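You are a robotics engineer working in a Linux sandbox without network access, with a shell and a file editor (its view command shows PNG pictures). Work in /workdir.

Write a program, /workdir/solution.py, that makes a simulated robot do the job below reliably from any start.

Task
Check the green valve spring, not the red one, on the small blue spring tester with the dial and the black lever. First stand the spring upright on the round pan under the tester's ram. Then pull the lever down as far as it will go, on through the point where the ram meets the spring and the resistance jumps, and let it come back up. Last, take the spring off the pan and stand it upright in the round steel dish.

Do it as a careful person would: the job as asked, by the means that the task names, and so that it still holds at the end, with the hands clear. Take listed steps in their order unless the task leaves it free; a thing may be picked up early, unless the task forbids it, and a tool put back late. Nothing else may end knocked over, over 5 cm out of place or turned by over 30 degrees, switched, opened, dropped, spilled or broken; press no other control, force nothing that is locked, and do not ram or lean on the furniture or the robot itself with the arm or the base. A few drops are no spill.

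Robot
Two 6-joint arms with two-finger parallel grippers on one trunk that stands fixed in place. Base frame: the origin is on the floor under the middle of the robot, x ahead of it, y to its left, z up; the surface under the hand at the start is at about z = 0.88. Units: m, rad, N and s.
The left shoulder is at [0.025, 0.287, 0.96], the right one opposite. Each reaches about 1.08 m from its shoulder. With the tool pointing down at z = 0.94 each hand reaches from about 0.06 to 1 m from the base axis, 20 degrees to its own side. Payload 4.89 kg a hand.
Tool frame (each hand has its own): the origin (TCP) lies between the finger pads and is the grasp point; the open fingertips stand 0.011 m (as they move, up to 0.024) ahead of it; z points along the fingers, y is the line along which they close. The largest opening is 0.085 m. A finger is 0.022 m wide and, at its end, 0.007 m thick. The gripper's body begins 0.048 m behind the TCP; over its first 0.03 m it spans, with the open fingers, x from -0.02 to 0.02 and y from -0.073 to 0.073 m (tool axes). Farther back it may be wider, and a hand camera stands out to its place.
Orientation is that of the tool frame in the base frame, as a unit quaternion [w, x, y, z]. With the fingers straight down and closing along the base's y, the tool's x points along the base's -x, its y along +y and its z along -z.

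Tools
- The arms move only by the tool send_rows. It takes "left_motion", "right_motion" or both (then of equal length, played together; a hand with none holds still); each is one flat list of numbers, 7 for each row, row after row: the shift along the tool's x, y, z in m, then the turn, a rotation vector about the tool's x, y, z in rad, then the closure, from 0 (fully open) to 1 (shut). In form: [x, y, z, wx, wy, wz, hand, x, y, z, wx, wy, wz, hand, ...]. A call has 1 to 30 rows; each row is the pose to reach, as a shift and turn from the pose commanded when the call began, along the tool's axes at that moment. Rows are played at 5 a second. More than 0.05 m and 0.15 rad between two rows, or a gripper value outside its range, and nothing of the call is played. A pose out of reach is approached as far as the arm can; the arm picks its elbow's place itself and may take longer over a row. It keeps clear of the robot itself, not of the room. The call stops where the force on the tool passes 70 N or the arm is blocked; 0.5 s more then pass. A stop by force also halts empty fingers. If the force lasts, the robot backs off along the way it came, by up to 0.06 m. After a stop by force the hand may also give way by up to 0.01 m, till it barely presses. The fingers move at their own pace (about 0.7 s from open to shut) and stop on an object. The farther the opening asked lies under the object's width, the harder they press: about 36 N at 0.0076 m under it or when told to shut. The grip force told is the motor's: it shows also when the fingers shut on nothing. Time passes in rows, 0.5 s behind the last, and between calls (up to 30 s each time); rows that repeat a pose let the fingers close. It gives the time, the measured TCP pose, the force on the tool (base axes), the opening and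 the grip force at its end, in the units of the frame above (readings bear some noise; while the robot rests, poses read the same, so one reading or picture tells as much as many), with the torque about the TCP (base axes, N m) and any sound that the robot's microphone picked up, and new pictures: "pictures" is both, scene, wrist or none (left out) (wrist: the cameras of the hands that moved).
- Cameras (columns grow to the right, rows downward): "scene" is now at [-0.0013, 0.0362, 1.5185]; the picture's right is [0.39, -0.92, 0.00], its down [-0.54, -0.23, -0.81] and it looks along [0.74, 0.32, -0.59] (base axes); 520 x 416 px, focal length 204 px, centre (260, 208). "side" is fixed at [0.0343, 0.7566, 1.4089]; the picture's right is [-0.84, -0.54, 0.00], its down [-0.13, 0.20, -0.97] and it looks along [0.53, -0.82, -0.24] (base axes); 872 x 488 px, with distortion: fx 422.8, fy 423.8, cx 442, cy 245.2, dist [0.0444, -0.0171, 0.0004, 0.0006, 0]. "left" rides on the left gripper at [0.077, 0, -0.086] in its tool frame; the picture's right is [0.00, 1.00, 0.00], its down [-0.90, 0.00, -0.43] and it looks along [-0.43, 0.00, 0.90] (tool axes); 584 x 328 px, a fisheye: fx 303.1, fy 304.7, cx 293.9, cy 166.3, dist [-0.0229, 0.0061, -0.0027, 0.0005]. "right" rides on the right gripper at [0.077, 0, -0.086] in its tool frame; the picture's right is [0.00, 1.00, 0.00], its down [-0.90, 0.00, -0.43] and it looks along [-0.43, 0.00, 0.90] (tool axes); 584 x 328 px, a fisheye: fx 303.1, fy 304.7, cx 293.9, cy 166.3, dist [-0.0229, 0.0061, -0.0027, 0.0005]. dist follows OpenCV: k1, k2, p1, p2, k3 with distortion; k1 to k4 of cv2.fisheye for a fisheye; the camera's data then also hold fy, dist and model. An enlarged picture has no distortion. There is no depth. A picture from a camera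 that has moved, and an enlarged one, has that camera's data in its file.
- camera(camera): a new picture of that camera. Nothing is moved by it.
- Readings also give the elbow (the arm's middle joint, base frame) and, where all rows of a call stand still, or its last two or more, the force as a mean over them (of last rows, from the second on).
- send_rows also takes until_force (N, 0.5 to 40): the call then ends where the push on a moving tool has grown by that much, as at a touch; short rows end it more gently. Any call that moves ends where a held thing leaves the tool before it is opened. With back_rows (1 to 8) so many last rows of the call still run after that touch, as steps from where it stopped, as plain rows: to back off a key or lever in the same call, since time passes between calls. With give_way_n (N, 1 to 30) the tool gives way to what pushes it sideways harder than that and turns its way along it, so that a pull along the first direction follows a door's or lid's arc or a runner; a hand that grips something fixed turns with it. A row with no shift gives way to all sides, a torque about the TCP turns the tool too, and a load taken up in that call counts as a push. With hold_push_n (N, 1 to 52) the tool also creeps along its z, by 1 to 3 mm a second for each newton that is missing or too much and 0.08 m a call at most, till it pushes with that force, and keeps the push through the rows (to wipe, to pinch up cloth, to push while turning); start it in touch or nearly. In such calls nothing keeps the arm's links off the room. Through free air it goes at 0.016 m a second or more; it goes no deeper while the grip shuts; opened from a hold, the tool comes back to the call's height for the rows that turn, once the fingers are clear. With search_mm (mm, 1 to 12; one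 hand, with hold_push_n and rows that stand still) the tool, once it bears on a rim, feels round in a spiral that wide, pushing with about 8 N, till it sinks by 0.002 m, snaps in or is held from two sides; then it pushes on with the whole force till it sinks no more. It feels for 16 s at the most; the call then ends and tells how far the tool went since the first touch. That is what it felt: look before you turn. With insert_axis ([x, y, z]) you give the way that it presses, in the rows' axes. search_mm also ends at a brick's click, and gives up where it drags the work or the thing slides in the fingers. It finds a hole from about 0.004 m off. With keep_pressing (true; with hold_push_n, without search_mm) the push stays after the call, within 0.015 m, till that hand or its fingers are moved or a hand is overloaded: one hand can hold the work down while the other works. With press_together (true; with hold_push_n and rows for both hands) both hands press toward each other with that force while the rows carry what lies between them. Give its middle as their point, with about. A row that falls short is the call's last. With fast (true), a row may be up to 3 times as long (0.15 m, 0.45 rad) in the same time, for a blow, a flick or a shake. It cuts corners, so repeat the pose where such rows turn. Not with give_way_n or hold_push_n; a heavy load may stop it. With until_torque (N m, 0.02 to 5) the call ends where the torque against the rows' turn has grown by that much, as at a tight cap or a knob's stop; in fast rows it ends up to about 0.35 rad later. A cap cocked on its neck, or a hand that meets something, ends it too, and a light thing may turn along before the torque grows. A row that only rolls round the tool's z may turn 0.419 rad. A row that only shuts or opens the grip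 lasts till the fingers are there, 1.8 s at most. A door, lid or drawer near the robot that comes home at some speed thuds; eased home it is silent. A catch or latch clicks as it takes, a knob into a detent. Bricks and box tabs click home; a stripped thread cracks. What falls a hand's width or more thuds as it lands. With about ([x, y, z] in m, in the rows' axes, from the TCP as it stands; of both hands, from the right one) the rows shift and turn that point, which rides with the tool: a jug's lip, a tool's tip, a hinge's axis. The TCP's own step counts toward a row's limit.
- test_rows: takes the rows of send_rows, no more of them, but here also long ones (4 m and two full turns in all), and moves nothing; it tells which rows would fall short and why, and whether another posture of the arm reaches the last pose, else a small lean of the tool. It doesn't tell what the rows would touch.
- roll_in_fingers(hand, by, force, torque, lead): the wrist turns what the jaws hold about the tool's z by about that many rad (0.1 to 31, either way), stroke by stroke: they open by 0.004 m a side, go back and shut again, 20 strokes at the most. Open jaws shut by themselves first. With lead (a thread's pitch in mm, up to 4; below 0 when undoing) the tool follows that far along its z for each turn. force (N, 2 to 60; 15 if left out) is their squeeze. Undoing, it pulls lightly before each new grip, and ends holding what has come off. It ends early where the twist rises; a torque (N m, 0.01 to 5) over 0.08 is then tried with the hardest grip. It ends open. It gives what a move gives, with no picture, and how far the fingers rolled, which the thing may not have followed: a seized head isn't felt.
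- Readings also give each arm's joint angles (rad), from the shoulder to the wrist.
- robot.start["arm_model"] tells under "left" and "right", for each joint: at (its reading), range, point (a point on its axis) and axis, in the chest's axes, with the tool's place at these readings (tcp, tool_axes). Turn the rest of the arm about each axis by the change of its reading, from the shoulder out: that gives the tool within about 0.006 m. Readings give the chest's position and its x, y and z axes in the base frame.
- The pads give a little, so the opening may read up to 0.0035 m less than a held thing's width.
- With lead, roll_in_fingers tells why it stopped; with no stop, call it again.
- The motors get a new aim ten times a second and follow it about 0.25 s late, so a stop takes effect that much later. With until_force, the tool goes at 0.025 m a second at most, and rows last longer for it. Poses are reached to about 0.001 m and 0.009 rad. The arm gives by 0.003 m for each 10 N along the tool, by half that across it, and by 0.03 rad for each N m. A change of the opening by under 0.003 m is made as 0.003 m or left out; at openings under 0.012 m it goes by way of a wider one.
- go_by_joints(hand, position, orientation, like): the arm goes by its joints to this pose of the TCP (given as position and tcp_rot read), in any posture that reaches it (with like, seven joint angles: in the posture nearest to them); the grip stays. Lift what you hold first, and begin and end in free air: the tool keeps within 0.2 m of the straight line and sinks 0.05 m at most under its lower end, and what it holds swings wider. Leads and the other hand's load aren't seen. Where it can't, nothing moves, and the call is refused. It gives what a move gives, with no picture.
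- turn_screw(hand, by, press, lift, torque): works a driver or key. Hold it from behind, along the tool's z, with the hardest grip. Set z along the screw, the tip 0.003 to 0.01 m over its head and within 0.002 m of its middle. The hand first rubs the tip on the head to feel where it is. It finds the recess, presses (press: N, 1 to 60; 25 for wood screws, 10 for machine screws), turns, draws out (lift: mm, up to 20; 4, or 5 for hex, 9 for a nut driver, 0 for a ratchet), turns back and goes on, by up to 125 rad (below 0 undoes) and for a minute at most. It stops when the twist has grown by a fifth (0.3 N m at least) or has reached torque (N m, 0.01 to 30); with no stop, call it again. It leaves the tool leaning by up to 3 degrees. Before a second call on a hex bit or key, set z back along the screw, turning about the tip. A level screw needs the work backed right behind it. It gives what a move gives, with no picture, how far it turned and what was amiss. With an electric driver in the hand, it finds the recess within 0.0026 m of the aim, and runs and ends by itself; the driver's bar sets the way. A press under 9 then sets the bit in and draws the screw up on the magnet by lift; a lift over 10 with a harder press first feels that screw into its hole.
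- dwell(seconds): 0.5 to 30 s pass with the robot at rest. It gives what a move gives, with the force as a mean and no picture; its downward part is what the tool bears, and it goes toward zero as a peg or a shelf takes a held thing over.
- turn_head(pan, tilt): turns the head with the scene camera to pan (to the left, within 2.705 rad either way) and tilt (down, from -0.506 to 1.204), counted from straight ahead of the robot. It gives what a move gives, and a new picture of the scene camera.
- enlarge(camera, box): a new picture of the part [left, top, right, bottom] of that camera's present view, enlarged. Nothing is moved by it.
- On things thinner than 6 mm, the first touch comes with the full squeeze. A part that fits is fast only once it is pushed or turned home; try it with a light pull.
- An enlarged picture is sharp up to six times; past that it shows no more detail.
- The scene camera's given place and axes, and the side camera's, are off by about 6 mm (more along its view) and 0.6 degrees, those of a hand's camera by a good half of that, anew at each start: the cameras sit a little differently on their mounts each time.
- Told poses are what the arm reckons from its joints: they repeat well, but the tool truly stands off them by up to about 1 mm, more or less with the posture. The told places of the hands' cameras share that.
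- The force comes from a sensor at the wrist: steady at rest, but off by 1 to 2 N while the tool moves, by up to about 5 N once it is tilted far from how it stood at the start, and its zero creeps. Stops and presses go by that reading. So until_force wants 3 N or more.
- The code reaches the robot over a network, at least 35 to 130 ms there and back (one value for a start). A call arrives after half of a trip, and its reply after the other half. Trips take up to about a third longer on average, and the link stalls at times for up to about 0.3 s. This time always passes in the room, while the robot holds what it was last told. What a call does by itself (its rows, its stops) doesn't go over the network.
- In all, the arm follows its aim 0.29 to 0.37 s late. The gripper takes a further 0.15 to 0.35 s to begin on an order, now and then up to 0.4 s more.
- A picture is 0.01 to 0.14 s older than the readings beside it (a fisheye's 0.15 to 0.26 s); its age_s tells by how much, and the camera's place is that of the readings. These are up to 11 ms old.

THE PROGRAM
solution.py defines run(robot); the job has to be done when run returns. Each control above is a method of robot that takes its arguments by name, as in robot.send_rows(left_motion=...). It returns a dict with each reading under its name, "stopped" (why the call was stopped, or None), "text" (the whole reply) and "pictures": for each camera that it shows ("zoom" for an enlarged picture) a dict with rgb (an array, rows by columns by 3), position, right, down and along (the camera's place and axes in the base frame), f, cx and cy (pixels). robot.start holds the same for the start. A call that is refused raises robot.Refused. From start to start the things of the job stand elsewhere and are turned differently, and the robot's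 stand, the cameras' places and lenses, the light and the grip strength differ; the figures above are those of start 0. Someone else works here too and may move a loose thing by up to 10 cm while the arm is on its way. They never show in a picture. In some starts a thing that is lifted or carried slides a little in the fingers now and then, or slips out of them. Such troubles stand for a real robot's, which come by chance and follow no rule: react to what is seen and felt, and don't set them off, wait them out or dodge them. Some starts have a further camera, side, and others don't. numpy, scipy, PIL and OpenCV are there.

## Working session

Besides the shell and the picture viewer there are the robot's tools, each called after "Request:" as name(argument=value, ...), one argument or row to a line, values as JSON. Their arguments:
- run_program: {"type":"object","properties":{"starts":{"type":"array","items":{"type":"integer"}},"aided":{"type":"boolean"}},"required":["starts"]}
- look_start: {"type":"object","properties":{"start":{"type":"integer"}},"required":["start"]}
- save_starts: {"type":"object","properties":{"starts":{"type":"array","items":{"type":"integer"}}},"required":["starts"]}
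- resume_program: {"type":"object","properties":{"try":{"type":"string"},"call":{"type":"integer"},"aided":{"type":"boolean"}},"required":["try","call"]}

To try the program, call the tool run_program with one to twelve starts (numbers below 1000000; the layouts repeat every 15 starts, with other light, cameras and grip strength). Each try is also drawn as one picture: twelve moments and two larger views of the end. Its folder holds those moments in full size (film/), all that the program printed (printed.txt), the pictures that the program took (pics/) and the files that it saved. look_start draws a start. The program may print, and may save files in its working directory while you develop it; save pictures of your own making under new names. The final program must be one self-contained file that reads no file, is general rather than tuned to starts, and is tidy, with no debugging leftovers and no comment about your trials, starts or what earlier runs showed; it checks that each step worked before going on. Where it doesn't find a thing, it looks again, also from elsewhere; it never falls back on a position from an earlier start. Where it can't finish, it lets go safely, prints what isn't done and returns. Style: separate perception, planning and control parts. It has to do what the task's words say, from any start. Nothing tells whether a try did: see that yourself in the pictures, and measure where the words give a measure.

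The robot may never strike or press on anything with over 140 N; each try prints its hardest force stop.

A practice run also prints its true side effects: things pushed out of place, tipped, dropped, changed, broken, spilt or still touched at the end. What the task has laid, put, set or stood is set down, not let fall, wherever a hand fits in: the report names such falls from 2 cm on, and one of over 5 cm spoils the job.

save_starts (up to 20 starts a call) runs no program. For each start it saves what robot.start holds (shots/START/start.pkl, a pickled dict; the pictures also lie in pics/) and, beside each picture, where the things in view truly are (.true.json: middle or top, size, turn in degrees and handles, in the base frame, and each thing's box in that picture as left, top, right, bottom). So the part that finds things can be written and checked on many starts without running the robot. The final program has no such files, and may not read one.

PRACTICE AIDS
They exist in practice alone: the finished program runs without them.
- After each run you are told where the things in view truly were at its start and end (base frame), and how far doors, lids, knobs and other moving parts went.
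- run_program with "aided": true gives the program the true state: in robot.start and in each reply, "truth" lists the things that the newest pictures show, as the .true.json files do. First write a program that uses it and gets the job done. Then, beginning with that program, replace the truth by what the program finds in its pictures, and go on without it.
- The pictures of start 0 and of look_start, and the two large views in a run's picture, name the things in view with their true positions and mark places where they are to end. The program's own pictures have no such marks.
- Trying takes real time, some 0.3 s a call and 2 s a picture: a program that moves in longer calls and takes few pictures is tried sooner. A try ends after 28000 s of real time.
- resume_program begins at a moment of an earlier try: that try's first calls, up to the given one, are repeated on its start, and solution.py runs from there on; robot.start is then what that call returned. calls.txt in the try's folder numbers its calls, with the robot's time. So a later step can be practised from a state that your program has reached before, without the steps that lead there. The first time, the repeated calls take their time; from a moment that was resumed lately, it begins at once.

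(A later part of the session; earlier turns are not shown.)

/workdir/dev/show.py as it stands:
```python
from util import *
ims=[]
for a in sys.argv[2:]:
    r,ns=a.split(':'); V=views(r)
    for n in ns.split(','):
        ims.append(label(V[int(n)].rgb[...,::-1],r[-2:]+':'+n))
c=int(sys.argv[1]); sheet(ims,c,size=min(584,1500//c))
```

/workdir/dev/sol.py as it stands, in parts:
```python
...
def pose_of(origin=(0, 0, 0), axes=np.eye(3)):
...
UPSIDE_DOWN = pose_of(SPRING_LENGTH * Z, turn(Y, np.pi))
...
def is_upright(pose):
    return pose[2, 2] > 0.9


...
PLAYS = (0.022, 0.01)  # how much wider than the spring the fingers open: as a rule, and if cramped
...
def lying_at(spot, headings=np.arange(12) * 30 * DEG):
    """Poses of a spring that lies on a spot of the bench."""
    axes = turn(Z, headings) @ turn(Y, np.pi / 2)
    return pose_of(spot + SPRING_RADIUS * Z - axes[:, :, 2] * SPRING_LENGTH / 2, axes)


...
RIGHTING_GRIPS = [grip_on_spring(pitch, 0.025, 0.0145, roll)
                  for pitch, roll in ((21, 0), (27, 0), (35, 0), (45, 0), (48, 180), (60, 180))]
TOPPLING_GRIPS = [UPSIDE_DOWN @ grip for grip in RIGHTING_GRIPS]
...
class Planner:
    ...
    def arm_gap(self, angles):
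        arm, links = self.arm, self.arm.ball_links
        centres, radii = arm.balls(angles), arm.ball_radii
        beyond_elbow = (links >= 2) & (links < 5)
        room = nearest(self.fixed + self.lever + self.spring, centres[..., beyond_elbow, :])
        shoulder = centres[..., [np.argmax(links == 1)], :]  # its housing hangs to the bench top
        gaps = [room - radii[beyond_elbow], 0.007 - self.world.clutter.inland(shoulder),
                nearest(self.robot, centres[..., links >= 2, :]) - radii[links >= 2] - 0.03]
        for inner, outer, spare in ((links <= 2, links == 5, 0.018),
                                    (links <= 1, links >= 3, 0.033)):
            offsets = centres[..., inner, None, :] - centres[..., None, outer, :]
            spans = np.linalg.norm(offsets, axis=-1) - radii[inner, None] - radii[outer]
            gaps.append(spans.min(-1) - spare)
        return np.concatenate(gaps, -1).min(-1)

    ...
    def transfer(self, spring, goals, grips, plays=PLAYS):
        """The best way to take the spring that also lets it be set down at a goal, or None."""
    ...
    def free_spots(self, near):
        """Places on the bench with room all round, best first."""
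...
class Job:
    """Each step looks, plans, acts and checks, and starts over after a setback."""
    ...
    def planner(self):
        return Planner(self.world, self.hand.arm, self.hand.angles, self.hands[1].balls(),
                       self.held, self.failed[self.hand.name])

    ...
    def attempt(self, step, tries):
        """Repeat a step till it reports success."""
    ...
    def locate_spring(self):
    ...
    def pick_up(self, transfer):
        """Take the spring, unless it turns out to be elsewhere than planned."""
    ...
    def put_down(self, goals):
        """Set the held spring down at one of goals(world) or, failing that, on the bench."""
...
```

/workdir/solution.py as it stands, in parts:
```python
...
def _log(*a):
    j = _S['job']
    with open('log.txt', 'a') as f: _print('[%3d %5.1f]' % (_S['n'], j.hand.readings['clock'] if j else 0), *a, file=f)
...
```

```bash
cd /workdir; sed -i 's/0.007 - self.world.clutter.inland(shoulder)/0.012 - self.world.clutter.inland(shoulder)/' src/d_planning.py; cat dbg.sh; cat > dev/flip.py <<'E'

# ---- practice only: first stand the spring on its head ----
_begin = Job.begin
def _flip_begin(job):
    _begin(job)
    state = dict(n=0)
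    def step():
        if job.held is not None: job.put_down(lambda w: np.empty((0, 4, 4)))
        if job.world.green is None: job.locate_spring()
        g = job.world.green
        if state['n'] or g[2, 2] < -0.9:
            _log('FLIPPED; believed up =', round(float(g[2, 2]), 2)); return True
        pl = job.planner(); tr = None
        for stand in pose_of(np.reshape(pl.free_spots(g[:3, 3]), (-1, 3))):
            if is_upright(g):
                lies = [l for l in lying_at(stand[:3, 3])[::2] if pl.transfer(l, (stand @ UPSIDE_DOWN)[None], TOPPLING_GRIPS[2:3], PLAYS[:1])]
                tr = lies and pl.transfer(g, np.array(lies), RIGHTING_GRIPS)
            else:
                tr = pl.transfer(g, (stand @ UPSIDE_DOWN)[None], TOPPLING_GRIPS)
            if tr: break
        if not tr: _log('CANNOT FLIP'); return True
        if job.pick_up(tr):
            job.put_down(lambda w: tr.goals)
            state['n'] = int(not is_upright(g))
        return False
    job.attempt(step, 12)
    job.world.green = None
Job.begin = _flip_begin
E
./dbg.sh; cat dev/flip.py >> solution.py; awk 'length>100' dev/sol.py
```

```text
#!/bin/sh
cd /workdir && ./build.sh && cat dev/sol.py dev/debug.py > solution.py && python3 -c "import solution" && rm -rf __pycache__
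```

Request:
run_program(
  starts=[162,163,164,166],
)

```text
start 162: the program ran to its end; ended at 450 s after 170 calls; force stops 0; side effects: valve spring tipped; spring tester lever was not taken as far as it goes; picture: runs/032_start162/film.png
truly, at the start (base frame, m): valve spring middle [0.668, -0.323, 0.897], turned 83.0 degrees; spring tester pan top [0.755, -0.05, 0.965], turned -90.0 degrees; spring tester lever middle [0.696, -0.096, 1.235], turned to -0.0 degrees (shut 0.0, open 75.0); parts dish top [0.551, 0.085, 0.894], turned 27.0 degrees
truly, at the end (base frame, m): valve spring middle [0.516, -0.243, 0.897], turned -1.0 degrees; spring tester pan top [0.755, -0.05, 0.965], turned -90.0 degrees; spring tester lever middle [0.696, -0.096, 1.235], turned to -0.0 degrees (shut 0.0, open 75.0); parts dish top [0.551, 0.085, 0.894], turned 27.0 degrees
truly, parts that move: spring tester lever turns from 0 (shut) to 75 (open) degrees: -0 at the start, -0 to -0 on the way, -0 at the end; spring tester ram slides from 0 (shut) to 40 (open) mm: 0 at the start, 0 to 0 on the way, 0 at the end; second spring retainer slides from 0 (shut) to 16 (open) mm: -0 at the start, -0 to -0 on the way, -0 at the end; first spring retainer slides from 0 (shut) to 16 (open) mm: -0 at the start, -0 to 0.4 on the way, -0 at the end; bearing heater lid turns from 0 (shut) to 100 (open) degrees: -0 at the start, -0 to -0 on the way, -0 at the end; bearing heater switch turns from 0 (shut) to 90 (open) degrees: 0 at the start, 0 to 0 on the way, 0 at the end; spark test button slides from 0 (shut) to 4 (open) mm: -0 at the start, -0 to -0 on the way, -0 at the end
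Setback: stopped in row 8 (right hand): the held thing left the tool; the commanded pose is now the measured one
Setback: a move was refused: it found no way there; nothing moved
Stopped: too many setbacks. Not done: find the tester and the dish; stand the green spring on the pan; pull the lever and let it come back up; stand the spring in the dish; take the hand away

start 163: the program ran to its end; ended at 635 s after 278 calls; force stops 0; side effects: none; picture: runs/032_start163/film.png
truly, at the start (base frame, m): valve spring middle [0.535, -0.256, 0.897], turned -72.0 degrees; spring tester pan top [0.755, -0.05, 0.965], turned -90.0 degrees; spring tester lever middle [0.696, -0.096, 1.235], turned to -0.0 degrees (shut 0.0, open 75.0); parts dish top [0.557, 0.171, 0.894], turned 66.0 degrees
truly, at the end (base frame, m): valve spring middle [0.557, 0.162, 0.911], turned -116.0 degrees; spring tester pan top [0.755, -0.05, 0.965], turned -90.0 degrees; spring tester lever middle [0.696, -0.096, 1.235], turned to -0.0 degrees (shut 0.0, open 75.0); parts dish top [0.557, 0.171, 0.894], turned 66.0 degrees
truly, parts that move: spring tester lever turns from 0 (shut) to 75 (open) degrees: -0 at the start, -0 to 75 on the way, -0 at the end; spring tester ram slides from 0 (shut) to 40 (open) mm: 0 at the start, 0 to 40 on the way, 0 at the end; first spring retainer slides from 0 (shut) to 16 (open) mm: -0 at the start, -0 to 16 on the way, -0 at the end; second spring retainer slides from 0 (shut) to 16 (open) mm: -0 at the start, -0 to -0 on the way, -0 at the end; bearing heater lid turns from 0 (shut) to 100 (open) degrees: -0 at the start, -0 to -0 on the way, -0 at the end; bearing heater switch turns from 0 (shut) to 90 (open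) degrees: 0 at the start, 0 to 0 on the way, 0 at the end; spark test button slides from 0 (shut) to 4 (open) mm: -0 at the start, -0 to -0 on the way, -0 at the end; spark plug tester hood turns from 0 (shut) to 100 (open) degrees: -0 at the start, -0 to -0 on the way, -0 at the end
Done: the spring was tested and stands in the dish.

start 164: the program ran to its end; ended at 398 s after 168 calls; force stops 0; side effects: none; picture: runs/032_start164/film.png
truly, at the start (base frame, m): valve spring middle [0.697, -0.18, 0.897], turned -51.0 degrees; spring tester pan top [0.755, -0.05, 0.965], turned -90.0 degrees; spring tester lever middle [0.696, -0.096, 1.235], turned to -0.0 degrees (shut 0.0, open 75.0); parts dish top [0.518, 0.147, 0.894], turned -118.0 degrees
truly, at the end (base frame, m): valve spring middle [0.525, 0.155, 0.911], turned 23.0 degrees; spring tester pan top [0.755, -0.05, 0.965], turned -90.0 degrees; spring tester lever middle [0.696, -0.096, 1.235], turned to -0.0 degrees (shut 0.0, open 75.0); parts dish top [0.518, 0.147, 0.894], turned -118.0 degrees
truly, parts that move: spring tester lever turns from 0 (shut) to 75 (open) degrees: -0 at the start, -0 to 74.9 on the way, -0 at the end; spring tester ram slides from 0 (shut) to 40 (open) mm: 0 at the start, 0 to 40 on the way, 0 at the end; first spring retainer slides from 0 (shut) to 16 (open) mm: -0 at the start, -0 to 16 on the way, -0 at the end; second spring retainer slides from 0 (shut) to 16 (open) mm: -0 at the start, -0 to -0 on the way, -0 at the end; bearing heater lid turns from 0 (shut) to 100 (open) degrees: -0 at the start, -0 to -0 on the way, -0 at the end; bearing heater switch turns from 0 (shut) to 90 (open) degrees: 0 at the start, 0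 to 0 on the way, 0 at the end; spark test button slides from 0 (shut) to 4 (open) mm: -0 at the start, -0 to -0 on the way, -0 at the end; spark plug tester hood turns from 0 (shut) to 100 (open) degrees: -0 at the start, -0 to -0 on the way, -0 at the end
Done: the spring was tested and stands in the dish.

start 166: the program ran to its end; ended at 707 s after 317 calls; force stops 0; side effects: none; picture: runs/032_start166/film.png
truly, at the start (base frame, m): valve spring middle [0.624, -0.144, 0.897], turned -59.0 degrees; spring tester pan top [0.755, -0.05, 0.965], turned -90.0 degrees; spring tester lever middle [0.696, -0.096, 1.235], turned to -0.0 degrees (shut 0.0, open 75.0); parts dish top [0.587, 0.121, 0.894], turned 27.0 degrees
truly, at the end (base frame, m): valve spring middle [0.592, 0.127, 0.911], turned -50.0 degrees; spring tester pan top [0.755, -0.05, 0.965], turned -90.0 degrees; spring tester lever middle [0.696, -0.096, 1.235], turned to -0.0 degrees (shut 0.0, open 75.0); parts dish top [0.587, 0.121, 0.894], turned 27.0 degrees
truly, parts that move: spring tester lever turns from 0 (shut) to 75 (open) degrees: -0 at the start, -0 to 75 on the way, -0 at the end; spring tester ram slides from 0 (shut) to 40 (open) mm: 0 at the start, 0 to 40 on the way, 0 at the end; first spring retainer slides from 0 (shut) to 16 (open) mm: -0 at the start, -0 to 16 on the way, -0 at the end; second spring retainer slides from 0 (shut) to 16 (open) mm: -0 at the start, -0 to -0 on the way, -0 at the end; bearing heater lid turns from 0 (shut) to 100 (open) degrees: -0 at the start, -0 to -0 on the way, -0 at the end; bearing heater switch turns from 0 (shut) to 90 (open) degrees: 0 at the start, 0 to 0 on the way, 0 at the end; spark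 test button slides from 0 (shut) to 4 (open) mm: -0 at the start, -0 to -0 on the way, -0 at the end; spark plug tester hood turns from 0 (shut) to 100 (open) degrees: -0 at the start, -0 to -0 on the way, -0 at the end
Setback: a move was refused: it found no way there; nothing moved
Setback: the spring did not touch down at the expected height
Setback: the spring did not touch down at the expected height
Done: the spring was tested and stands in the dish.
```

```bash
cd /workdir; grep -v "aim\|travel" runs/032_start162/log.txt | cut -c1-190 | tail -n +10
```

```text
[ 22  25.5]  see#21 right G - R [ 0.732 -0.586  0.899] D [0.55  0.084 0.895]
[ 22  25.5] survey True right tester [ 0.7549 -0.0496  0.8814] yaw 0.21 mount [-0.0013 -0.0018 -0.0018 -0.0032 -0.0011 -0.0051]
[ 26  56.6]  see#26 right G (array([ 0.673, -0.324,  0.898]), 1) R - D -
[ 28  67.7]  see#28 right G (array([ 0.674, -0.325,  0.898]), 1) R - D -
[ 30  74.0]  see#30 right G (array([ 0.673, -0.326,  0.898]), 1) R [ 0.587 -0.368  0.898] D -
[ 33  81.3]  see#33 right G (array([ 0.673, -0.326,  0.898]), 1) R - D -
[ 34  86.3] clasp True 0.0355 30.6 F [-1.5 -1.2  1.5]
[ 38  91.0]  see#38 right G - R - D -
[ 38  91.0] grip True c [ 5.5  0.  22.5] pitch 131.3 true [] w 0.0355
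[ 38  91.0] unload 0.1s at [ 0.529 -0.242  0.91 ] z [ 0.38  0.65 -0.66] y [ 0.87 -0.5   0.  ] open 56 worth 9.1 q5 -0.7
[ 41 103.7]  see#41 right G - R - D -
[ 41 103.7] grip True c [ 5.5  0.  22.5] pitch 131.3 true [] w 0.0355
[ 43 107.0]  see#43 right G - R - D -
[ 43 107.0] grip True c [ 5.5  0.  22.5] pitch 131.3 true [] w 0.0355
[ 46 111.1] STOP stopped in row 24 (right hand): the force on the tool changed by as much as was asked; the
[ 46 116.6] feel True left 28.3 F [-0.4  2.3 -1.2] T [-0.09 -0.12 -0.15]
[ 52 124.8]  see#52 right G (array([ 0.538, -0.227,  0.899]), 0) R - D -
[ 54 130.8]  see#54 right G (array([ 0.537, -0.226,  0.899]), 0) R [ 0.589 -0.372  0.898] D -
[ 59 147.8]  see#59 right G (array([ 0.55 , -0.229,  0.899]), 0) R [ 0.589 -0.379  0.898] D -
[ 61 155.5]  see#61 right G (array([ 0.542, -0.221,  0.899]), 0) R [ 0.588 -0.377  0.898] D -
[ 64 170.2]  see#64 right G (array([ 0.554, -0.229,  0.899]), 0) R [ 0.392 -0.416  0.899] D -
[ 67 185.0]  see#67 right G (array([ 0.534, -0.233,  0.899]), 0) R [ 0.589 -0.377  0.898] D -
[ 69 189.9]  see#69 right G (array([ 0.535, -0.233,  0.899]), 0) R [ 0.59  -0.374  0.913] D -
[ 72 198.0]  see#72 right G - R - D -
[ 72 198.0] by outline False
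[ 73 201.0] clasp True 0.0364 30.7 F [ 0.5 -1.1  5.5]
[ 77 205.9]  see#77 right G - R [ 0.589 -0.377  0.898] D -
[ 77 205.9] grip True c [ 6.1  0.  11.6] pitch -153.0 true [] w 0.036
[ 77 205.9] unload 0.4s at [ 0.569 -0.242  0.913] z [ 0.45  0.77 -0.45] y [ 0.87 -0.5   0.  ] open 56 worth 13.9 q5 0.5
[ 78 205.9] STOP stopped in row 8 (right hand): the held thing left the tool; the commanded pose is now the
[ 78 210.6] move miss (array([-0.0433,  0.0275, -0.011 ]), array([-0.2329,  0.8211, -0.5723])) [ 0.8  1.6 -1. ] [-0.188  0.159  1.876  1.716  1.127  2.199] 
[ 79 213.4] Setback: stopped in row 8 (right hand): the held thing left the tool; the commanded pose is now the measured one
[ 81 215.6]  see#81 right G (array([ 0.552, -0.244,  0.898]), 1) R - D -
[ 83 223.0]  see#83 right G (array([ 0.552, -0.243,  0.898]), 1) R - D -
[ 85 226.5]  see#85 right G (array([ 0.553, -0.243,  0.898]), 1) R - D -
[ 88 232.7]  see#88 right G (array([ 0.553, -0.243,  0.898]), 1) R - D -
[ 89 235.6] clasp True 0.036 30.5 F [ 0.4  3.4 -1.4]
[ 93 241.5]  see#93 right G - R - D -
[ 93 241.5] grip True c [-9.5  0.  22.5] pitch 33.8 true [] w 0.036
[ 93 241.5] unload 0.0s at [ 0.549 -0.219  0.913] z [ 0.28 -0.48 -0.83] y [0.87 0.5  0.  ] open 56 worth 10.2 q5 2.2
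[ 95 247.8]  see#95 right G - R - D -
[ 95 247.8] grip True c [-9.5  0.  22.5] pitch 33.8 true [] w 0.036
[ 97 250.4]  see#97 right G - R - D -
[ 97 250.4] grip True c [-9.5  0.  22.5] pitch 33.8 true [] w 0.036
[100 255.1] STOP stopped in row 23 (right hand): the force on the tool changed by as much as was asked; the
[100 260.3] feel True left 31.3 F [-1.  -1.1  1.8] T [ 0.28 -0.06  0.1 ]
[106 268.3]  see#106 right G (array([ 0.556, -0.229,  0.899]), 0) R [ 0.592 -0.379  0.898] D -
[111 283.9]  see#111 right G (array([ 0.556, -0.232,  0.899]), 0) R [ 0.59  -0.373  0.898] D -
[116 301.1]  see#116 right G (array([ 0.559, -0.234,  0.899]), 0) R - D -
[118 306.3]  see#118 right G (array([ 0.573, -0.228,  0.899]), 0) R - D -
[121 314.9]  see#121 right G (array([ 0.563, -0.234,  0.899]), 0) R - D -
[123 321.4]  see#123 right G (array([ 0.562, -0.238,  0.899]), 0) R - D -
[125 326.5]  see#125 right G (array([ 0.572, -0.228,  0.899]), 0) R - D -
[128 335.0]  see#128 right G (array([ 0.562, -0.235,  0.899]), 0) R - D -
[130 339.3]  see#130 right G (array([ 0.563, -0.235,  0.899]), 0) R - D -
[133 347.1]  see#133 right G (array([ 0.565, -0.231,  0.899]), 0) R - D -
[134 351.2] clasp True 0.036 30.5 F [0.  0.1 2.5]
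[138 356.6]  see#138 right G - R - D -
[138 356.6] grip True c [ 5.4  0.  11.2] pitch -153.3 true [] w 0.036
[138 356.6] unload 0.3s at [ 0.585 -0.236  0.913] z [ 0.77  0.45 -0.45] y [ 0.5  -0.87  0.  ] open 56 worth 11.2 q5 -0.8
[141 364.4] Setback: a move was refused: it found no way there; nothing moved
[142 364.4]  see#142 right G - R - D -
[142 364.4] grip False c [-17.    0.   44.4] pitch 54.0 true [] w 0.036
[142 364.4] unload 0.4s at [ 0.515 -0.203  0.944] z [ 0.    0.59 -0.81] y [ 1. -0.  0.] open 56 worth 18.1 q5 1.0
[145 375.9]  see#145 right G - R - D -
[145 375.9] grip False c [-11.7   0.   26.2] pitch -153.0 true [] w 0.036
[145 375.9] unload 0.3s at [ 0.516 -0.26   0.917] z [ 0.    0.45 -0.89] y [-1.  0.  0.] open 56 worth 16.4 q5 1.1
[148 388.5]  see#148 right G - R - D -
[148 388.5] grip True c [-11.7   0.   26.2] pitch -153.0 true [] w 0.036
[150 391.4]  see#150 right G - R - D -
[150 391.4] grip True c [-11.7   0.   26.2] pitch -153.0 true [] w 0.036
[153 396.5] STOP stopped in row 24 (right hand): the force on the tool changed by as much as was asked; the
[153 401.9] feel True left 30.1 F [ 0.6  1.8 -0.5] T [-0.23  0.04  0.01]
[159 410.2]  see#159 right G (array([ 0.517, -0.233,  0.899]), 0) R [ 0.369 -0.079  0.899] D -
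[164 425.7]  see#164 right G (array([ 0.515, -0.245,  0.899]), 0) R [ 0.589 -0.374  0.898] D -
[169 442.0]  see#169 right G (array([ 0.517, -0.234,  0.899]), 0) R - D -
[170 450.1] Stopped: too many setbacks. Not done: find the tester and the dish; stand the green spring on the pan; pull the lever and let it come back up; stand the spring in the dish; take 
[170 450.1] END
```

```bash
cd /workdir; for s in 163 164 166; do echo == $s; grep -v "aim\|travel\|grip True" runs/032_start$s/log.txt | cut -c1-150 | tail -n +11 | grep -v "G - R" | head -75; done
```

```text
== 163
[ 22  23.4] survey True right tester [ 0.7564 -0.0498  0.882 ] yaw -0.13 mount [ 0.0004 -0.001  -0.0031  0.003  -0.0003 -0.0016]
[ 25  43.4]  see#25 right G (array([ 0.534, -0.256,  0.899]), 1) R [ 0.589 -0.388  0.899] D -
[ 27  47.2]  see#27 right G (array([ 0.535, -0.256,  0.899]), 1) R [ 0.59  -0.389  0.899] D -
[ 30  54.1]  see#30 right G (array([ 0.535, -0.256,  0.899]), 1) R - D -
[ 31  56.9] clasp True 0.0358 21.8 F [0.1 1.6 2.9]
[ 35  61.6] unload 0.1s at [ 0.53  -0.22   0.914] z [ 0.27  0.47 -0.84] y [-0.87  0.5   0.  ] open 56 worth 8.1 q5 -1.0
[ 43  77.3] STOP stopped in row 23 (right hand): the force on the tool changed by as much as was asked; the
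[ 43  82.6] feel True left 31.6 F [0.4 1.  0.4] T [-0.11  0.01  0.01]
[ 49  90.5]  see#49 right G (array([ 0.538, -0.208,  0.9  ]), 0) R - D -
[ 52  98.9]  see#52 right G (array([ 0.538, -0.206,  0.9  ]), 0) R [ 0.589 -0.387  0.899] D -
[ 57 115.1]  see#57 right G (array([ 0.544, -0.197,  0.9  ]), 0) R [ 0.589 -0.391  0.899] D -
[ 59 119.9]  see#59 right G (array([ 0.544, -0.197,  0.9  ]), 0) R [ 0.589 -0.391  0.899] D -
[ 61 125.7]  see#61 right G (array([ 0.53 , -0.191,  0.9  ]), 0) R - D -
[ 64 133.7]  see#64 right G (array([ 0.54 , -0.198,  0.9  ]), 0) R [ 0.589 -0.391  0.899] D -
[ 66 139.8]  see#66 right G (array([ 0.535, -0.21 ,  0.9  ]), 0) R [ 0.589 -0.391  0.899] D -
[ 68 144.1]  see#68 right G (array([ 0.541, -0.198,  0.9  ]), 0) R [ 0.589 -0.391  0.899] D -
[ 71 151.5]  see#71 right G (array([ 0.557, -0.203,  0.9  ]), 0) R [ 0.368 -0.43   0.9  ] D -
[ 72 156.0] clasp True 0.0358 22.1 F [-1.  -1.2  5.2]
[ 76 160.8] unload 0.4s at [ 0.558 -0.202  0.914] z [-0.15  0.88 -0.45] y [0.98 0.17 0.  ] open 56 worth 16.1 q5 0.7
[ 79 170.4] grip False c [-0.1  0.  20.5] pitch -152.9 true [] w 0.0358
[ 79 170.4] unload 0.4s at [ 0.559 -0.207  0.923] z [-0.15  0.88 -0.45] y [0.98 0.17 0.  ] open 56 worth 19.4 q5 0.7
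[ 86 184.1] STOP stopped in row 23 (right hand): the force on the tool changed by as much as was asked; the
[ 86 189.3] feel True left 30.7 F [-0.2  2.9 -0.5] T [0.26 0.02 0.16]
[ 92 197.3]  see#92 right G (array([ 0.557, -0.191,  0.914]), -1) R - D [0.557 0.163 0.896]
[ 96 206.6]  see#96 right G (array([ 0.557, -0.191,  0.914]), -1) R [ 0.588 -0.387  0.899] D -
[ 96 206.6] FLIPPED; believed up = -1.0
[ 97 206.6]  see#97 right G (array([ 0.557, -0.191,  0.914]), -1) R [ 0.588 -0.387  0.899] D -
[ 99 214.1]  see#99 right G (array([ 0.557, -0.191,  0.914]), -1) R [ 0.588 -0.387  0.899] D -
[ 99 214.1] transfer 3.9s ('at [ 0.545 -0.191  0.915] z [ 0.82  0.   -0.57] y [ 0. -1.  0.] open 56 worth 13.8 q5 -1.9', False)
[101 223.4]  see#101 right G (array([ 0.557, -0.19 ,  0.914]), -1) R - D -
[103 227.0]  see#103 right G (array([ 0.557, -0.191,  0.914]), -1) R - D -
[106 235.1] by outline True
[107 237.7] clasp True 0.0355 21.8 F [-0.6  0.9  3. ]
[111 242.8] grip False c [ 0.6  0.  22.7] pitch 54.9 true [] w 0.0355
[111 242.8] unload 0.5s at [ 0.522 -0.189  0.917] z [ 0.58 -0.   -0.82] y [-0. -1.  0.] open 56 worth 16.0 q5 -1.7
[113 247.9] grip False c [ 3.9  0.  13.4] pitch -144.9 true [] w 0.0355
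[113 247.9] unload 0.1s at [ 0.55  -0.2    0.913] z [ 0.29  0.5  -0.82] y [-0.87  0.5   0.  ] open 56 worth 8.4 q5 -1.0
[121 262.1] STOP stopped in row 23 (right hand): the force on the tool changed by as much as was asked; the
[121 267.4] feel True left 30.9 F [0.4 1.5 0.5] T [-0.18  0.04  0.02]
[127 275.5]  see#127 right G (array([ 0.559, -0.205,  0.9  ]), 0) R - D -
[130 283.7]  see#130 right G (array([ 0.553, -0.197,  0.9  ]), 0) R [ 0.589 -0.389  0.899] D -
[130 283.7] transfer 0.6s ('at [ 0.552 -0.184  0.914] z [ 0.01 -0.36 -0.93] y [1.   0.04 0.  ] open 56 worth 0.4 q5 1.9', True)
[134 298.9]  see#134 right G (array([ 0.55 , -0.193,  0.9  ]), 0) R [ 0.59  -0.391  0.899] D -
[134 298.9] transfer 2.5s ('at [ 0.559 -0.179  0.912] z [-0.3  -0.49 -0.82] y [ 0.85 -0.53  0.  ] open 56 worth 5.9 q5 1.9', False)
[136 306.9]  see#136 right G (array([ 0.553, -0.192,  0.9  ]), 0) R [ 0.588 -0.392  0.899] D -
[138 312.2]  see#138 right G (array([ 0.552, -0.192,  0.9  ]), 0) R [ 0.588 -0.393  0.899] D -
[141 320.3] by outline False
[142 324.8] clasp True 0.0358 21.8 F [ 0.5 -1.4  2.3]
[146 329.9] unload 0.6s at [ 0.538 -0.221  0.915] z [-0.14  0.8  -0.58] y [0.98 0.17 0.  ] open 56 worth 15.9 q5 0.8
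[149 341.9] grip False c [-11.4   0.   27.3] pitch 33.5 true [] w 0.0358
[149 341.9] unload 0.5s at [ 0.539 -0.226  0.924] z [-0.14  0.82 -0.55] y [0.98 0.17 0.  ] open 56 worth 20.1 q5 0.8
[156 356.3] STOP stopped in row 23 (right hand): the force on the tool changed by as much as was asked; the
[156 361.5] feel True left 30.9 F [ 1.1  1.5 -1.5] T [0.1  0.02 0.27]
[162 369.7]  see#162 right G (array([ 0.538, -0.211,  0.899]), 1) R - D -
[162 369.7] transfer 2.3s ('at [ 0.54  -0.22   0.909] z [-0.15  0.88 -0.45] y [0.98 0.17 0.  ] open 56 worth 8.9 q5 0.7', True)
[164 375.0]  see#164 right G (array([ 0.538, -0.211,  0.899]), 1) R - D -
[166 379.7]  see#166 right G (array([ 0.538, -0.21 ,  0.899]), 1) R - D -
[169 385.2]  see#169 right G (array([ 0.538, -0.21 ,  0.899]), 1) R - D -
[170 388.8] clasp True 0.0355 21.8 F [ 1.   1.4 -0.9]
[174 393.9] unload 0.2s at [ 0.751 -0.059  0.997] z [ 0.45  0.78 -0.43] y [ 0.86 -0.5   0.  ] open 56 worth 5.3 q5 0.6
[180 413.0] STOP stopped in row 9 (right hand): the force on the tool changed by as much as was asked; the 
[180 415.5] feel True left 33.1 F [0.3 2.4 0.6] T [-0.18  0.02 -0.07]
[185 422.3]  see#185 right G (array([ 0.756, -0.051,  0.984]), 1) R - D -
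[185 422.3] lever 1.1s at [ 0.671 -0.097  1.277] z [-0.13  0.79 -0.61] y [0.71 0.5  0.5 ] open 56 worth 35.9 q5 0.7
[189 439.2] clasp True 0.0253 22.0 F [-9.4 -4.5 -1.7]
[223 502.1] lever at 0.1
[224 502.1]  see#224 right G (array([ 0.757, -0.05 ,  0.984]), 1) R - D -
[224 502.1] transfer 8.8s ('at [ 0.75  -0.051  0.993] z [ 0.91  0.16 -0.39] y [ 0.17 -0.98  0.  ] open 56 worth 9.7 q5 -1.8', False)
[227 518.3]  see#227 right G (array([ 0.755, -0.051,  0.984]), 1) R - D -
[229 524.8]  see#229 right G (array([ 0.755, -0.05 ,  0.984]), 1) R - D -
[233 534.3] clasp True 0.0346 21.9 F [-0.1  1.   3.2]
[237 539.6] unload 0.4s at [ 0.548 -0.051  0.909] z [ 0.9   0.16 -0.4 ] y [ 0.17 -0.98  0.  ] open 56 worth 13.8 q5 -2.0
[244 551.6] STOP stopped in row 21 (right hand): the force on the tool changed by as much as was asked; the
[244 556.3] feel True left 34.5 F [0.2 1.9 4.4] T [-0.15  0.53 -0.19]
[250 564.2]  see#250 right G (array([ 0.555, -0.049,  0.899]), 1) R - D -
== 164
[ 22  23.8] survey True right tester [ 0.7554 -0.0503  0.8818] yaw 0.17 mount [ 0.0008 -0.0012 -0.0028 -0.0023  0.0014  0.0043]
[ 25  48.3]  see#25 right G (array([ 0.641, -0.205,  0.899]), 1) R [ 0.747 -0.261  0.899] D -
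[ 27  59.5]  see#27 right G (array([ 0.643, -0.204,  0.899]), 1) R [ 0.75  -0.26   0.899] D -
[ 29  65.8]  see#29 right G (array([ 0.643, -0.203,  0.899]), 1) R [ 0.749 -0.259  0.899] D -
[ 32  72.2]  see#32 right G (array([ 0.642, -0.204,  0.899]), 1) R [ 0.75  -0.261  0.899] D -
[ 33  76.5] clasp True 0.0356 34.0 F [-1.  -0.1  0.8]
[ 37  81.6] unload 0.1s at [ 0.55  -0.181  0.913] z [ 0.28  0.49 -0.83] y [-0.87  0.5   0.  ] open 56 worth 8.1 q5 -1.0
[ 45  97.8] STOP stopped in row 24 (right hand): the force on the tool changed by as much as was asked; the
[ 45 103.1] feel True left 31.5 F [-0.4 -0.1  0.8] T [ 0.1  -0.01  0.09]
[ 51 110.9]  see#51 right G (array([ 0.558, -0.171,  0.9  ]), 0) R - D -
[ 54 119.0]  see#54 right G (array([ 0.559, -0.17 ,  0.9  ]), 0) R [ 0.749 -0.261  0.899] D -
[ 59 136.1]  see#59 right G (array([ 0.557, -0.175,  0.9  ]), 0) R - D -
[ 62 148.7]  see#62 right G (array([ 0.56 , -0.171,  0.9  ]), 0) R - D -
[ 65 160.7]  see#65 right G (array([ 0.574, -0.174,  0.9  ]), 0) R - D -
[ 65 160.7] CANNOT FLIP
[ 66 160.7]  see#66 right G (array([ 0.574, -0.176,  0.9  ]), 0) R - D -
[ 71 177.8]  see#71 right G (array([ 0.558, -0.167,  0.9  ]), 0) R [ 0.748 -0.263  0.899] D -
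[ 71 177.8] transfer 0.4s ('at [ 0.552 -0.179  0.913] z [ 0.18  0.31 -0.93] y [-0.87  0.49  0.  ] open 56 worth 0.9 q5 1.3', True)
[ 76 193.2]  see#76 right G (array([ 0.559, -0.172,  0.9  ]), 0) R - D -
[ 78 196.7]  see#78 right G (array([ 0.558, -0.17 ,  0.9  ]), 0) R - D -
[ 81 203.2]  see#81 right G (array([ 0.557, -0.172,  0.9  ]), 0) R - D -
[ 82 207.0] clasp True 0.036 33.2 F [-0.7 -0.5  3.1]
[ 86 212.2] unload 0.2s at [ 0.748 -0.063  0.997] z [ 0.47  0.81 -0.35] y [ 0.87 -0.5   0.  ] open 56 worth 10.5 q5 0.5
[ 89 221.6] grip False c [-6.1  0.  21.9] pitch 20.9 true [] w 0.036
[ 89 221.6] unload 0.2s at [ 0.746 -0.066  0.997] z [ 0.46  0.81 -0.36] y [ 0.87 -0.5   0.  ] open 56 worth 13.0 q5 0.5
[ 95 233.4] STOP stopped in row 7 (right hand): the force on the tool changed by as much as was asked; the 
[ 95 235.4] feel True left 34.8 F [ 0.4 -0.5  2. ] T [0.01 0.14 0.25]
[100 242.5]  see#100 right G (array([ 0.755, -0.049,  0.984]), 1) R - D -
[100 242.5] lever 0.9s at [ 0.67  -0.098  1.277] z [-0.13  0.78 -0.61] y [0.71 0.5  0.5 ] open 56 worth 35.7 q5 0.7
[104 259.1] clasp True 0.0252 33.5 F [-1.4 -3.5  0.8]
[138 322.2] lever at -2.7
[139 322.2]  see#139 right G (array([ 0.755, -0.05 ,  0.984]), 1) R - D -
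[139 322.2] transfer 1.8s ('at [ 0.748 -0.051  1.   ] z [ 0.93  0.16 -0.34] y [ 0.17 -0.98  0.  ] open 56 worth 5.9 q5 -1.8', True)
[142 331.1]  see#142 right G (array([ 0.754, -0.051,  0.984]), 1) R - D -
[144 338.1]  see#144 right G (array([ 0.756, -0.05 ,  0.984]), 1) R - D -
[148 347.5] clasp True 0.0344 33.9 F [-0.3 -0.5  0.6]
[152 352.8] unload 0.5s at [0.521 0.148 0.931] z [ 0.47  0.82 -0.32] y [ 0.87 -0.5   0.  ] open 56 worth 9.1 q5 -1.0
[159 371.7] STOP stopped in row 22 (right hand): the force on the tool changed by as much as was asked; the
[159 376.7] feel True left 33.4 F [ 0.3 -0.2  1.6] T [-0.05  0.16  0.25]
[165 385.2]  see#165 right G (array([0.525, 0.156, 0.913]), 1) R - D -
[168 397.7] Done: the spring was tested and stands in the dish.
[168 397.7] END
== 166
[ 22  23.2] survey True right tester [ 0.7556 -0.0508  0.8825] yaw 0.11 mount [-0.0004  0.004  -0.0014 -0.0014  0.0018 -0.0003]
[ 25  48.7]  see#25 right G (array([ 0.624, -0.144,  0.9  ]), 1) R [ 0.589 -0.228  0.9  ] D -
[ 27  52.1]  see#27 right G (array([ 0.624, -0.143,  0.9  ]), 1) R - D -
[ 30  58.4]  see#30 right G (array([ 0.624, -0.144,  0.9  ]), 1) R - D -
[ 31  61.9] clasp True 0.0357 36.8 F [-1.9  0.   0.3]
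[ 35  67.0] unload 0.1s at [ 0.561 -0.1    0.913] z [-0.29  0.5  -0.82] y [-0.87 -0.5   0.  ] open 56 worth 4.1 q5 1.0
[ 45  87.7] STOP stopped in row 23 (right hand): the force on the tool changed by as much as was asked; the
[ 45  92.8] feel True left 31.7 F [-0.3 -0.4 -0.2] T [0.09 0.03 0.01]
[ 51 100.5]  see#51 right G (array([ 0.557, -0.088,  0.901]), 0) R - D [0.588 0.114 0.897]
[ 56 114.7]  see#56 right G (array([ 0.555, -0.088,  0.901]), 0) R [ 0.588 -0.229  0.9  ] D [0.587 0.118 0.897]
[ 61 130.3]  see#61 right G (array([ 0.55 , -0.076,  0.901]), 0) R [ 0.59  -0.228  0.9  ] D -
[ 63 135.3]  see#63 right G (array([ 0.561, -0.072,  0.901]), 0) R [ 0.589 -0.225  0.9  ] D -
[ 65 141.7]  see#65 right G (array([ 0.552, -0.076,  0.901]), 0) R [ 0.588 -0.228  0.9  ] D -
[ 67 147.4]  see#67 right G (array([ 0.564, -0.073,  0.901]), 0) R [ 0.589 -0.227  0.9  ] D -
[ 69 153.6]  see#69 right G (array([ 0.552, -0.076,  0.901]), 0) R - D -
[ 72 161.0] by outline False
[ 73 164.7] clasp True 0.036 36.6 F [-0.9 -0.5  0.8]
[ 77 169.8] unload 0.3s at [ 0.536 -0.083  0.916] z [-0.    0.82 -0.58] y [1. 0. 0.] open 56 worth 16.3 q5 0.6
[ 79 176.7] grip False c [-8.7  0.  44.4] pitch 57.7 true [] w 0.036
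[ 79 176.7] unload 0.4s at [ 0.533 -0.107  0.942] z [ 0.09  0.53 -0.85] y [ 0.98 -0.17  0.  ] open 56 worth 19.0 q5 1.0
[ 81 181.3] grip False c [-0.9  0.  22.1] pitch -144.1 true [] w 0.036
[ 81 181.3] unload 0.4s at [ 0.533 -0.088  0.928] z [ 0.14  0.8  -0.59] y [ 0.98 -0.17  0.  ] open 56 worth 19.5 q5 0.6
[ 83 184.8] grip False c [-4.7  0.  32.8] pitch 55.7 true [] w 0.036
[ 83 184.8] unload 0.4s at [ 0.533 -0.106  0.929] z [ 0.1   0.55 -0.83] y [ 0.98 -0.17  0.  ] open 56 worth 18.3 q5 1.0
[ 85 190.4] grip False c [-0.5  0.  21.7] pitch -143.9 true [] w 0.036
[ 85 190.4] unload 0.5s at [ 0.533 -0.088  0.927] z [ 0.14  0.8  -0.59] y [ 0.98 -0.17  0.  ] open 56 worth 19.6 q5 0.6
[ 90 200.3] STOP stopped in row 24 (right hand): the force on the tool changed by as much as was asked; the
[ 90 205.6] feel True left 31.5 F [-0.4  0.1  1.2] T [ 0.27 -0.12 -0.03]
[ 96 214.2]  see#96 right G (array([ 0.536, -0.073,  0.914]), -1) R - D [0.588 0.119 0.897]
[100 224.4]  see#100 right G (array([ 0.535, -0.074,  0.914]), -1) R [ 0.588 -0.229  0.9  ] D [0.587 0.119 0.897]
[100 224.4] FLIPPED; believed up = -1.0
[101 224.4]  see#101 right G (array([ 0.535, -0.074,  0.914]), -1) R [ 0.588 -0.228  0.9  ] D [0.587 0.12  0.897]
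[103 228.3]  see#103 right G (array([ 0.535, -0.074,  0.914]), -1) R [ 0.588 -0.228  0.9  ] D [0.587 0.12  0.897]
[103 228.3] transfer 3.5s ('at [ 0.531 -0.085  0.916] z [ 0.28  0.77 -0.57] y [ 0.94 -0.34  0.  ] open 56 worth 13.3 q5 -0.6', False)
[105 237.9]  see#105 right G (array([ 0.536, -0.075,  0.914]), -1) R - D -
[107 243.3]  see#107 right G (array([ 0.536, -0.074,  0.914]), -1) R - D -
[110 248.6]  see#110 right G (array([ 0.536, -0.073,  0.914]), -1) R - D -
[111 251.4] clasp True 0.0353 37.1 F [-1.4 -0.8 -0.7]
[115 256.5] unload 0.1s at [ 0.542 -0.082  0.915] z [-0.29  0.51 -0.81] y [-0.87 -0.5   0.  ] open 56 worth 7.0 q5 1.0
[117 261.2] Setback: a move was refused: it found no way there; nothing moved
[118 261.2] grip False c [-3.4  0.  35.5] pitch 57.1 true [] w 0.0353
[118 261.2] unload 0.5s at [ 0.521 -0.099  0.931] z [ 0.47  0.27 -0.84] y [ 0.5  -0.87  0.  ] open 56 worth 16.7 q5 -1.4
[120 268.4] HELD NOT SEEN
[122 272.2] grip False c [ 1.6  0.  19.9] pitch 54.9 true [] w 0.0353
[123 278.0] unload 0.5s at [ 0.525 -0.098  0.915] z [ 0.5   0.29 -0.82] y [ 0.5  -0.87  0.  ] open 56 worth 13.7 q5 -1.4
[125 279.6] HELD NOT SEEN
[127 283.4] HELD NOT SEEN
[130 290.6] STOP stopped in row 12 (right hand): the force on the tool changed by as much as was asked; the
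[130 293.6] feel True left 44.4 F [ 0.3 -0.3 -0.2] T [ 0.02 -0.07  0.  ]
[131 293.6] HELD NOT SEEN
[131 293.6] Setback: the spring did not touch down at the expected height
[137 301.5] HELD NOT SEEN
[137 301.5] grip False c [ 1.6  0.  19.9] pitch 54.9 true [] w 0.0353
[139 301.5] unload 0.5s at [ 0.525 -0.098  0.915] z [ 0.5   0.29 -0.82] y [ 0.5  -0.87  0.  ] open 56 worth 13.8 q5 -1.4
[141 306.0] HELD NOT SEEN
[143 309.7] HELD NOT SEEN
[146 316.9] STOP stopped in row 11 (right hand): the force on the tool changed by as much as was asked; the
[146 319.7] feel True left 44.4 F [-0.5  0.4  0.1] T [-0.08 -0.09 -0.04]
[147 319.7] HELD NOT SEEN
[147 319.7] Setback: the spring did not touch down at the expected height
[153 327.8] HELD NOT SEEN
[153 327.8] grip False c [ 1.6  0.  19.9] pitch 54.9 true [] w 0.0353
[155 327.8] unload 0.4s at [ 0.525 -0.098  0.915] z [ 0.5   0.29 -0.82] y [ 0.5  -0.87  0.  ] open 56 worth 13.8 q5 -1.4
[157 332.4] HELD NOT SEEN
[159 335.7] grip False c [-3.4  0.  37. ] pitch 57.1 true [] w 0.0353
[161 342.9] unload 0.4s at [ 0.521 -0.1    0.932] z [ 0.47  0.27 -0.84] y [ 0.5  -0.87  0.  ] open 56 worth 19.0 q5 -1.4
[163 344.4] HELD NOT SEEN
[165 348.1] HELD NOT SEEN
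[168 356.3] STOP stopped in row 27 (right hand): the force on the tool changed by as much as was asked; the
[168 362.2] feel True left 27.6 F [-1.  -0.2  0.1] T [ 0.04 -0.16 -0.01]
[176 370.3]  see#176 scene G (array([ 0.516, -0.107,  0.9  ]), 1) R - D [0.585 0.121 0.897]
[176 370.3] transfer 2.0s ('at [ 0.509 -0.11   0.909] z [ 0.8   0.46 -0.39] y [ 0.5  -0.87  0.  ] open 56 worth 7.1 q5 -1.3', True)
[178 379.9]  see#178 right G (array([ 0.515, -0.104,  0.914]), -1) R [ 0.581 -0.242  0.901] D -
[178 379.9] transfer 3.2s ('at [ 0.504 -0.111  0.914] z [ 0.77  0.45 -0.45] y [ 0.5  -0.87  0.  ] open 56 worth 12.8 q5 -1.3', False)
[180 385.7]  see#180 right G (array([ 0.514, -0.104,  0.914]), -1) R [ 0.589 -0.229  0.9  ] D -
```

```bash
cd /workdir/dev; python show.py 4 032_start162:59,64,69,72,77,142,145 032_start163:57,61,71,111,113 032_start166:63,72,79,120,127,159,163,178
```

```text
(no output)
```

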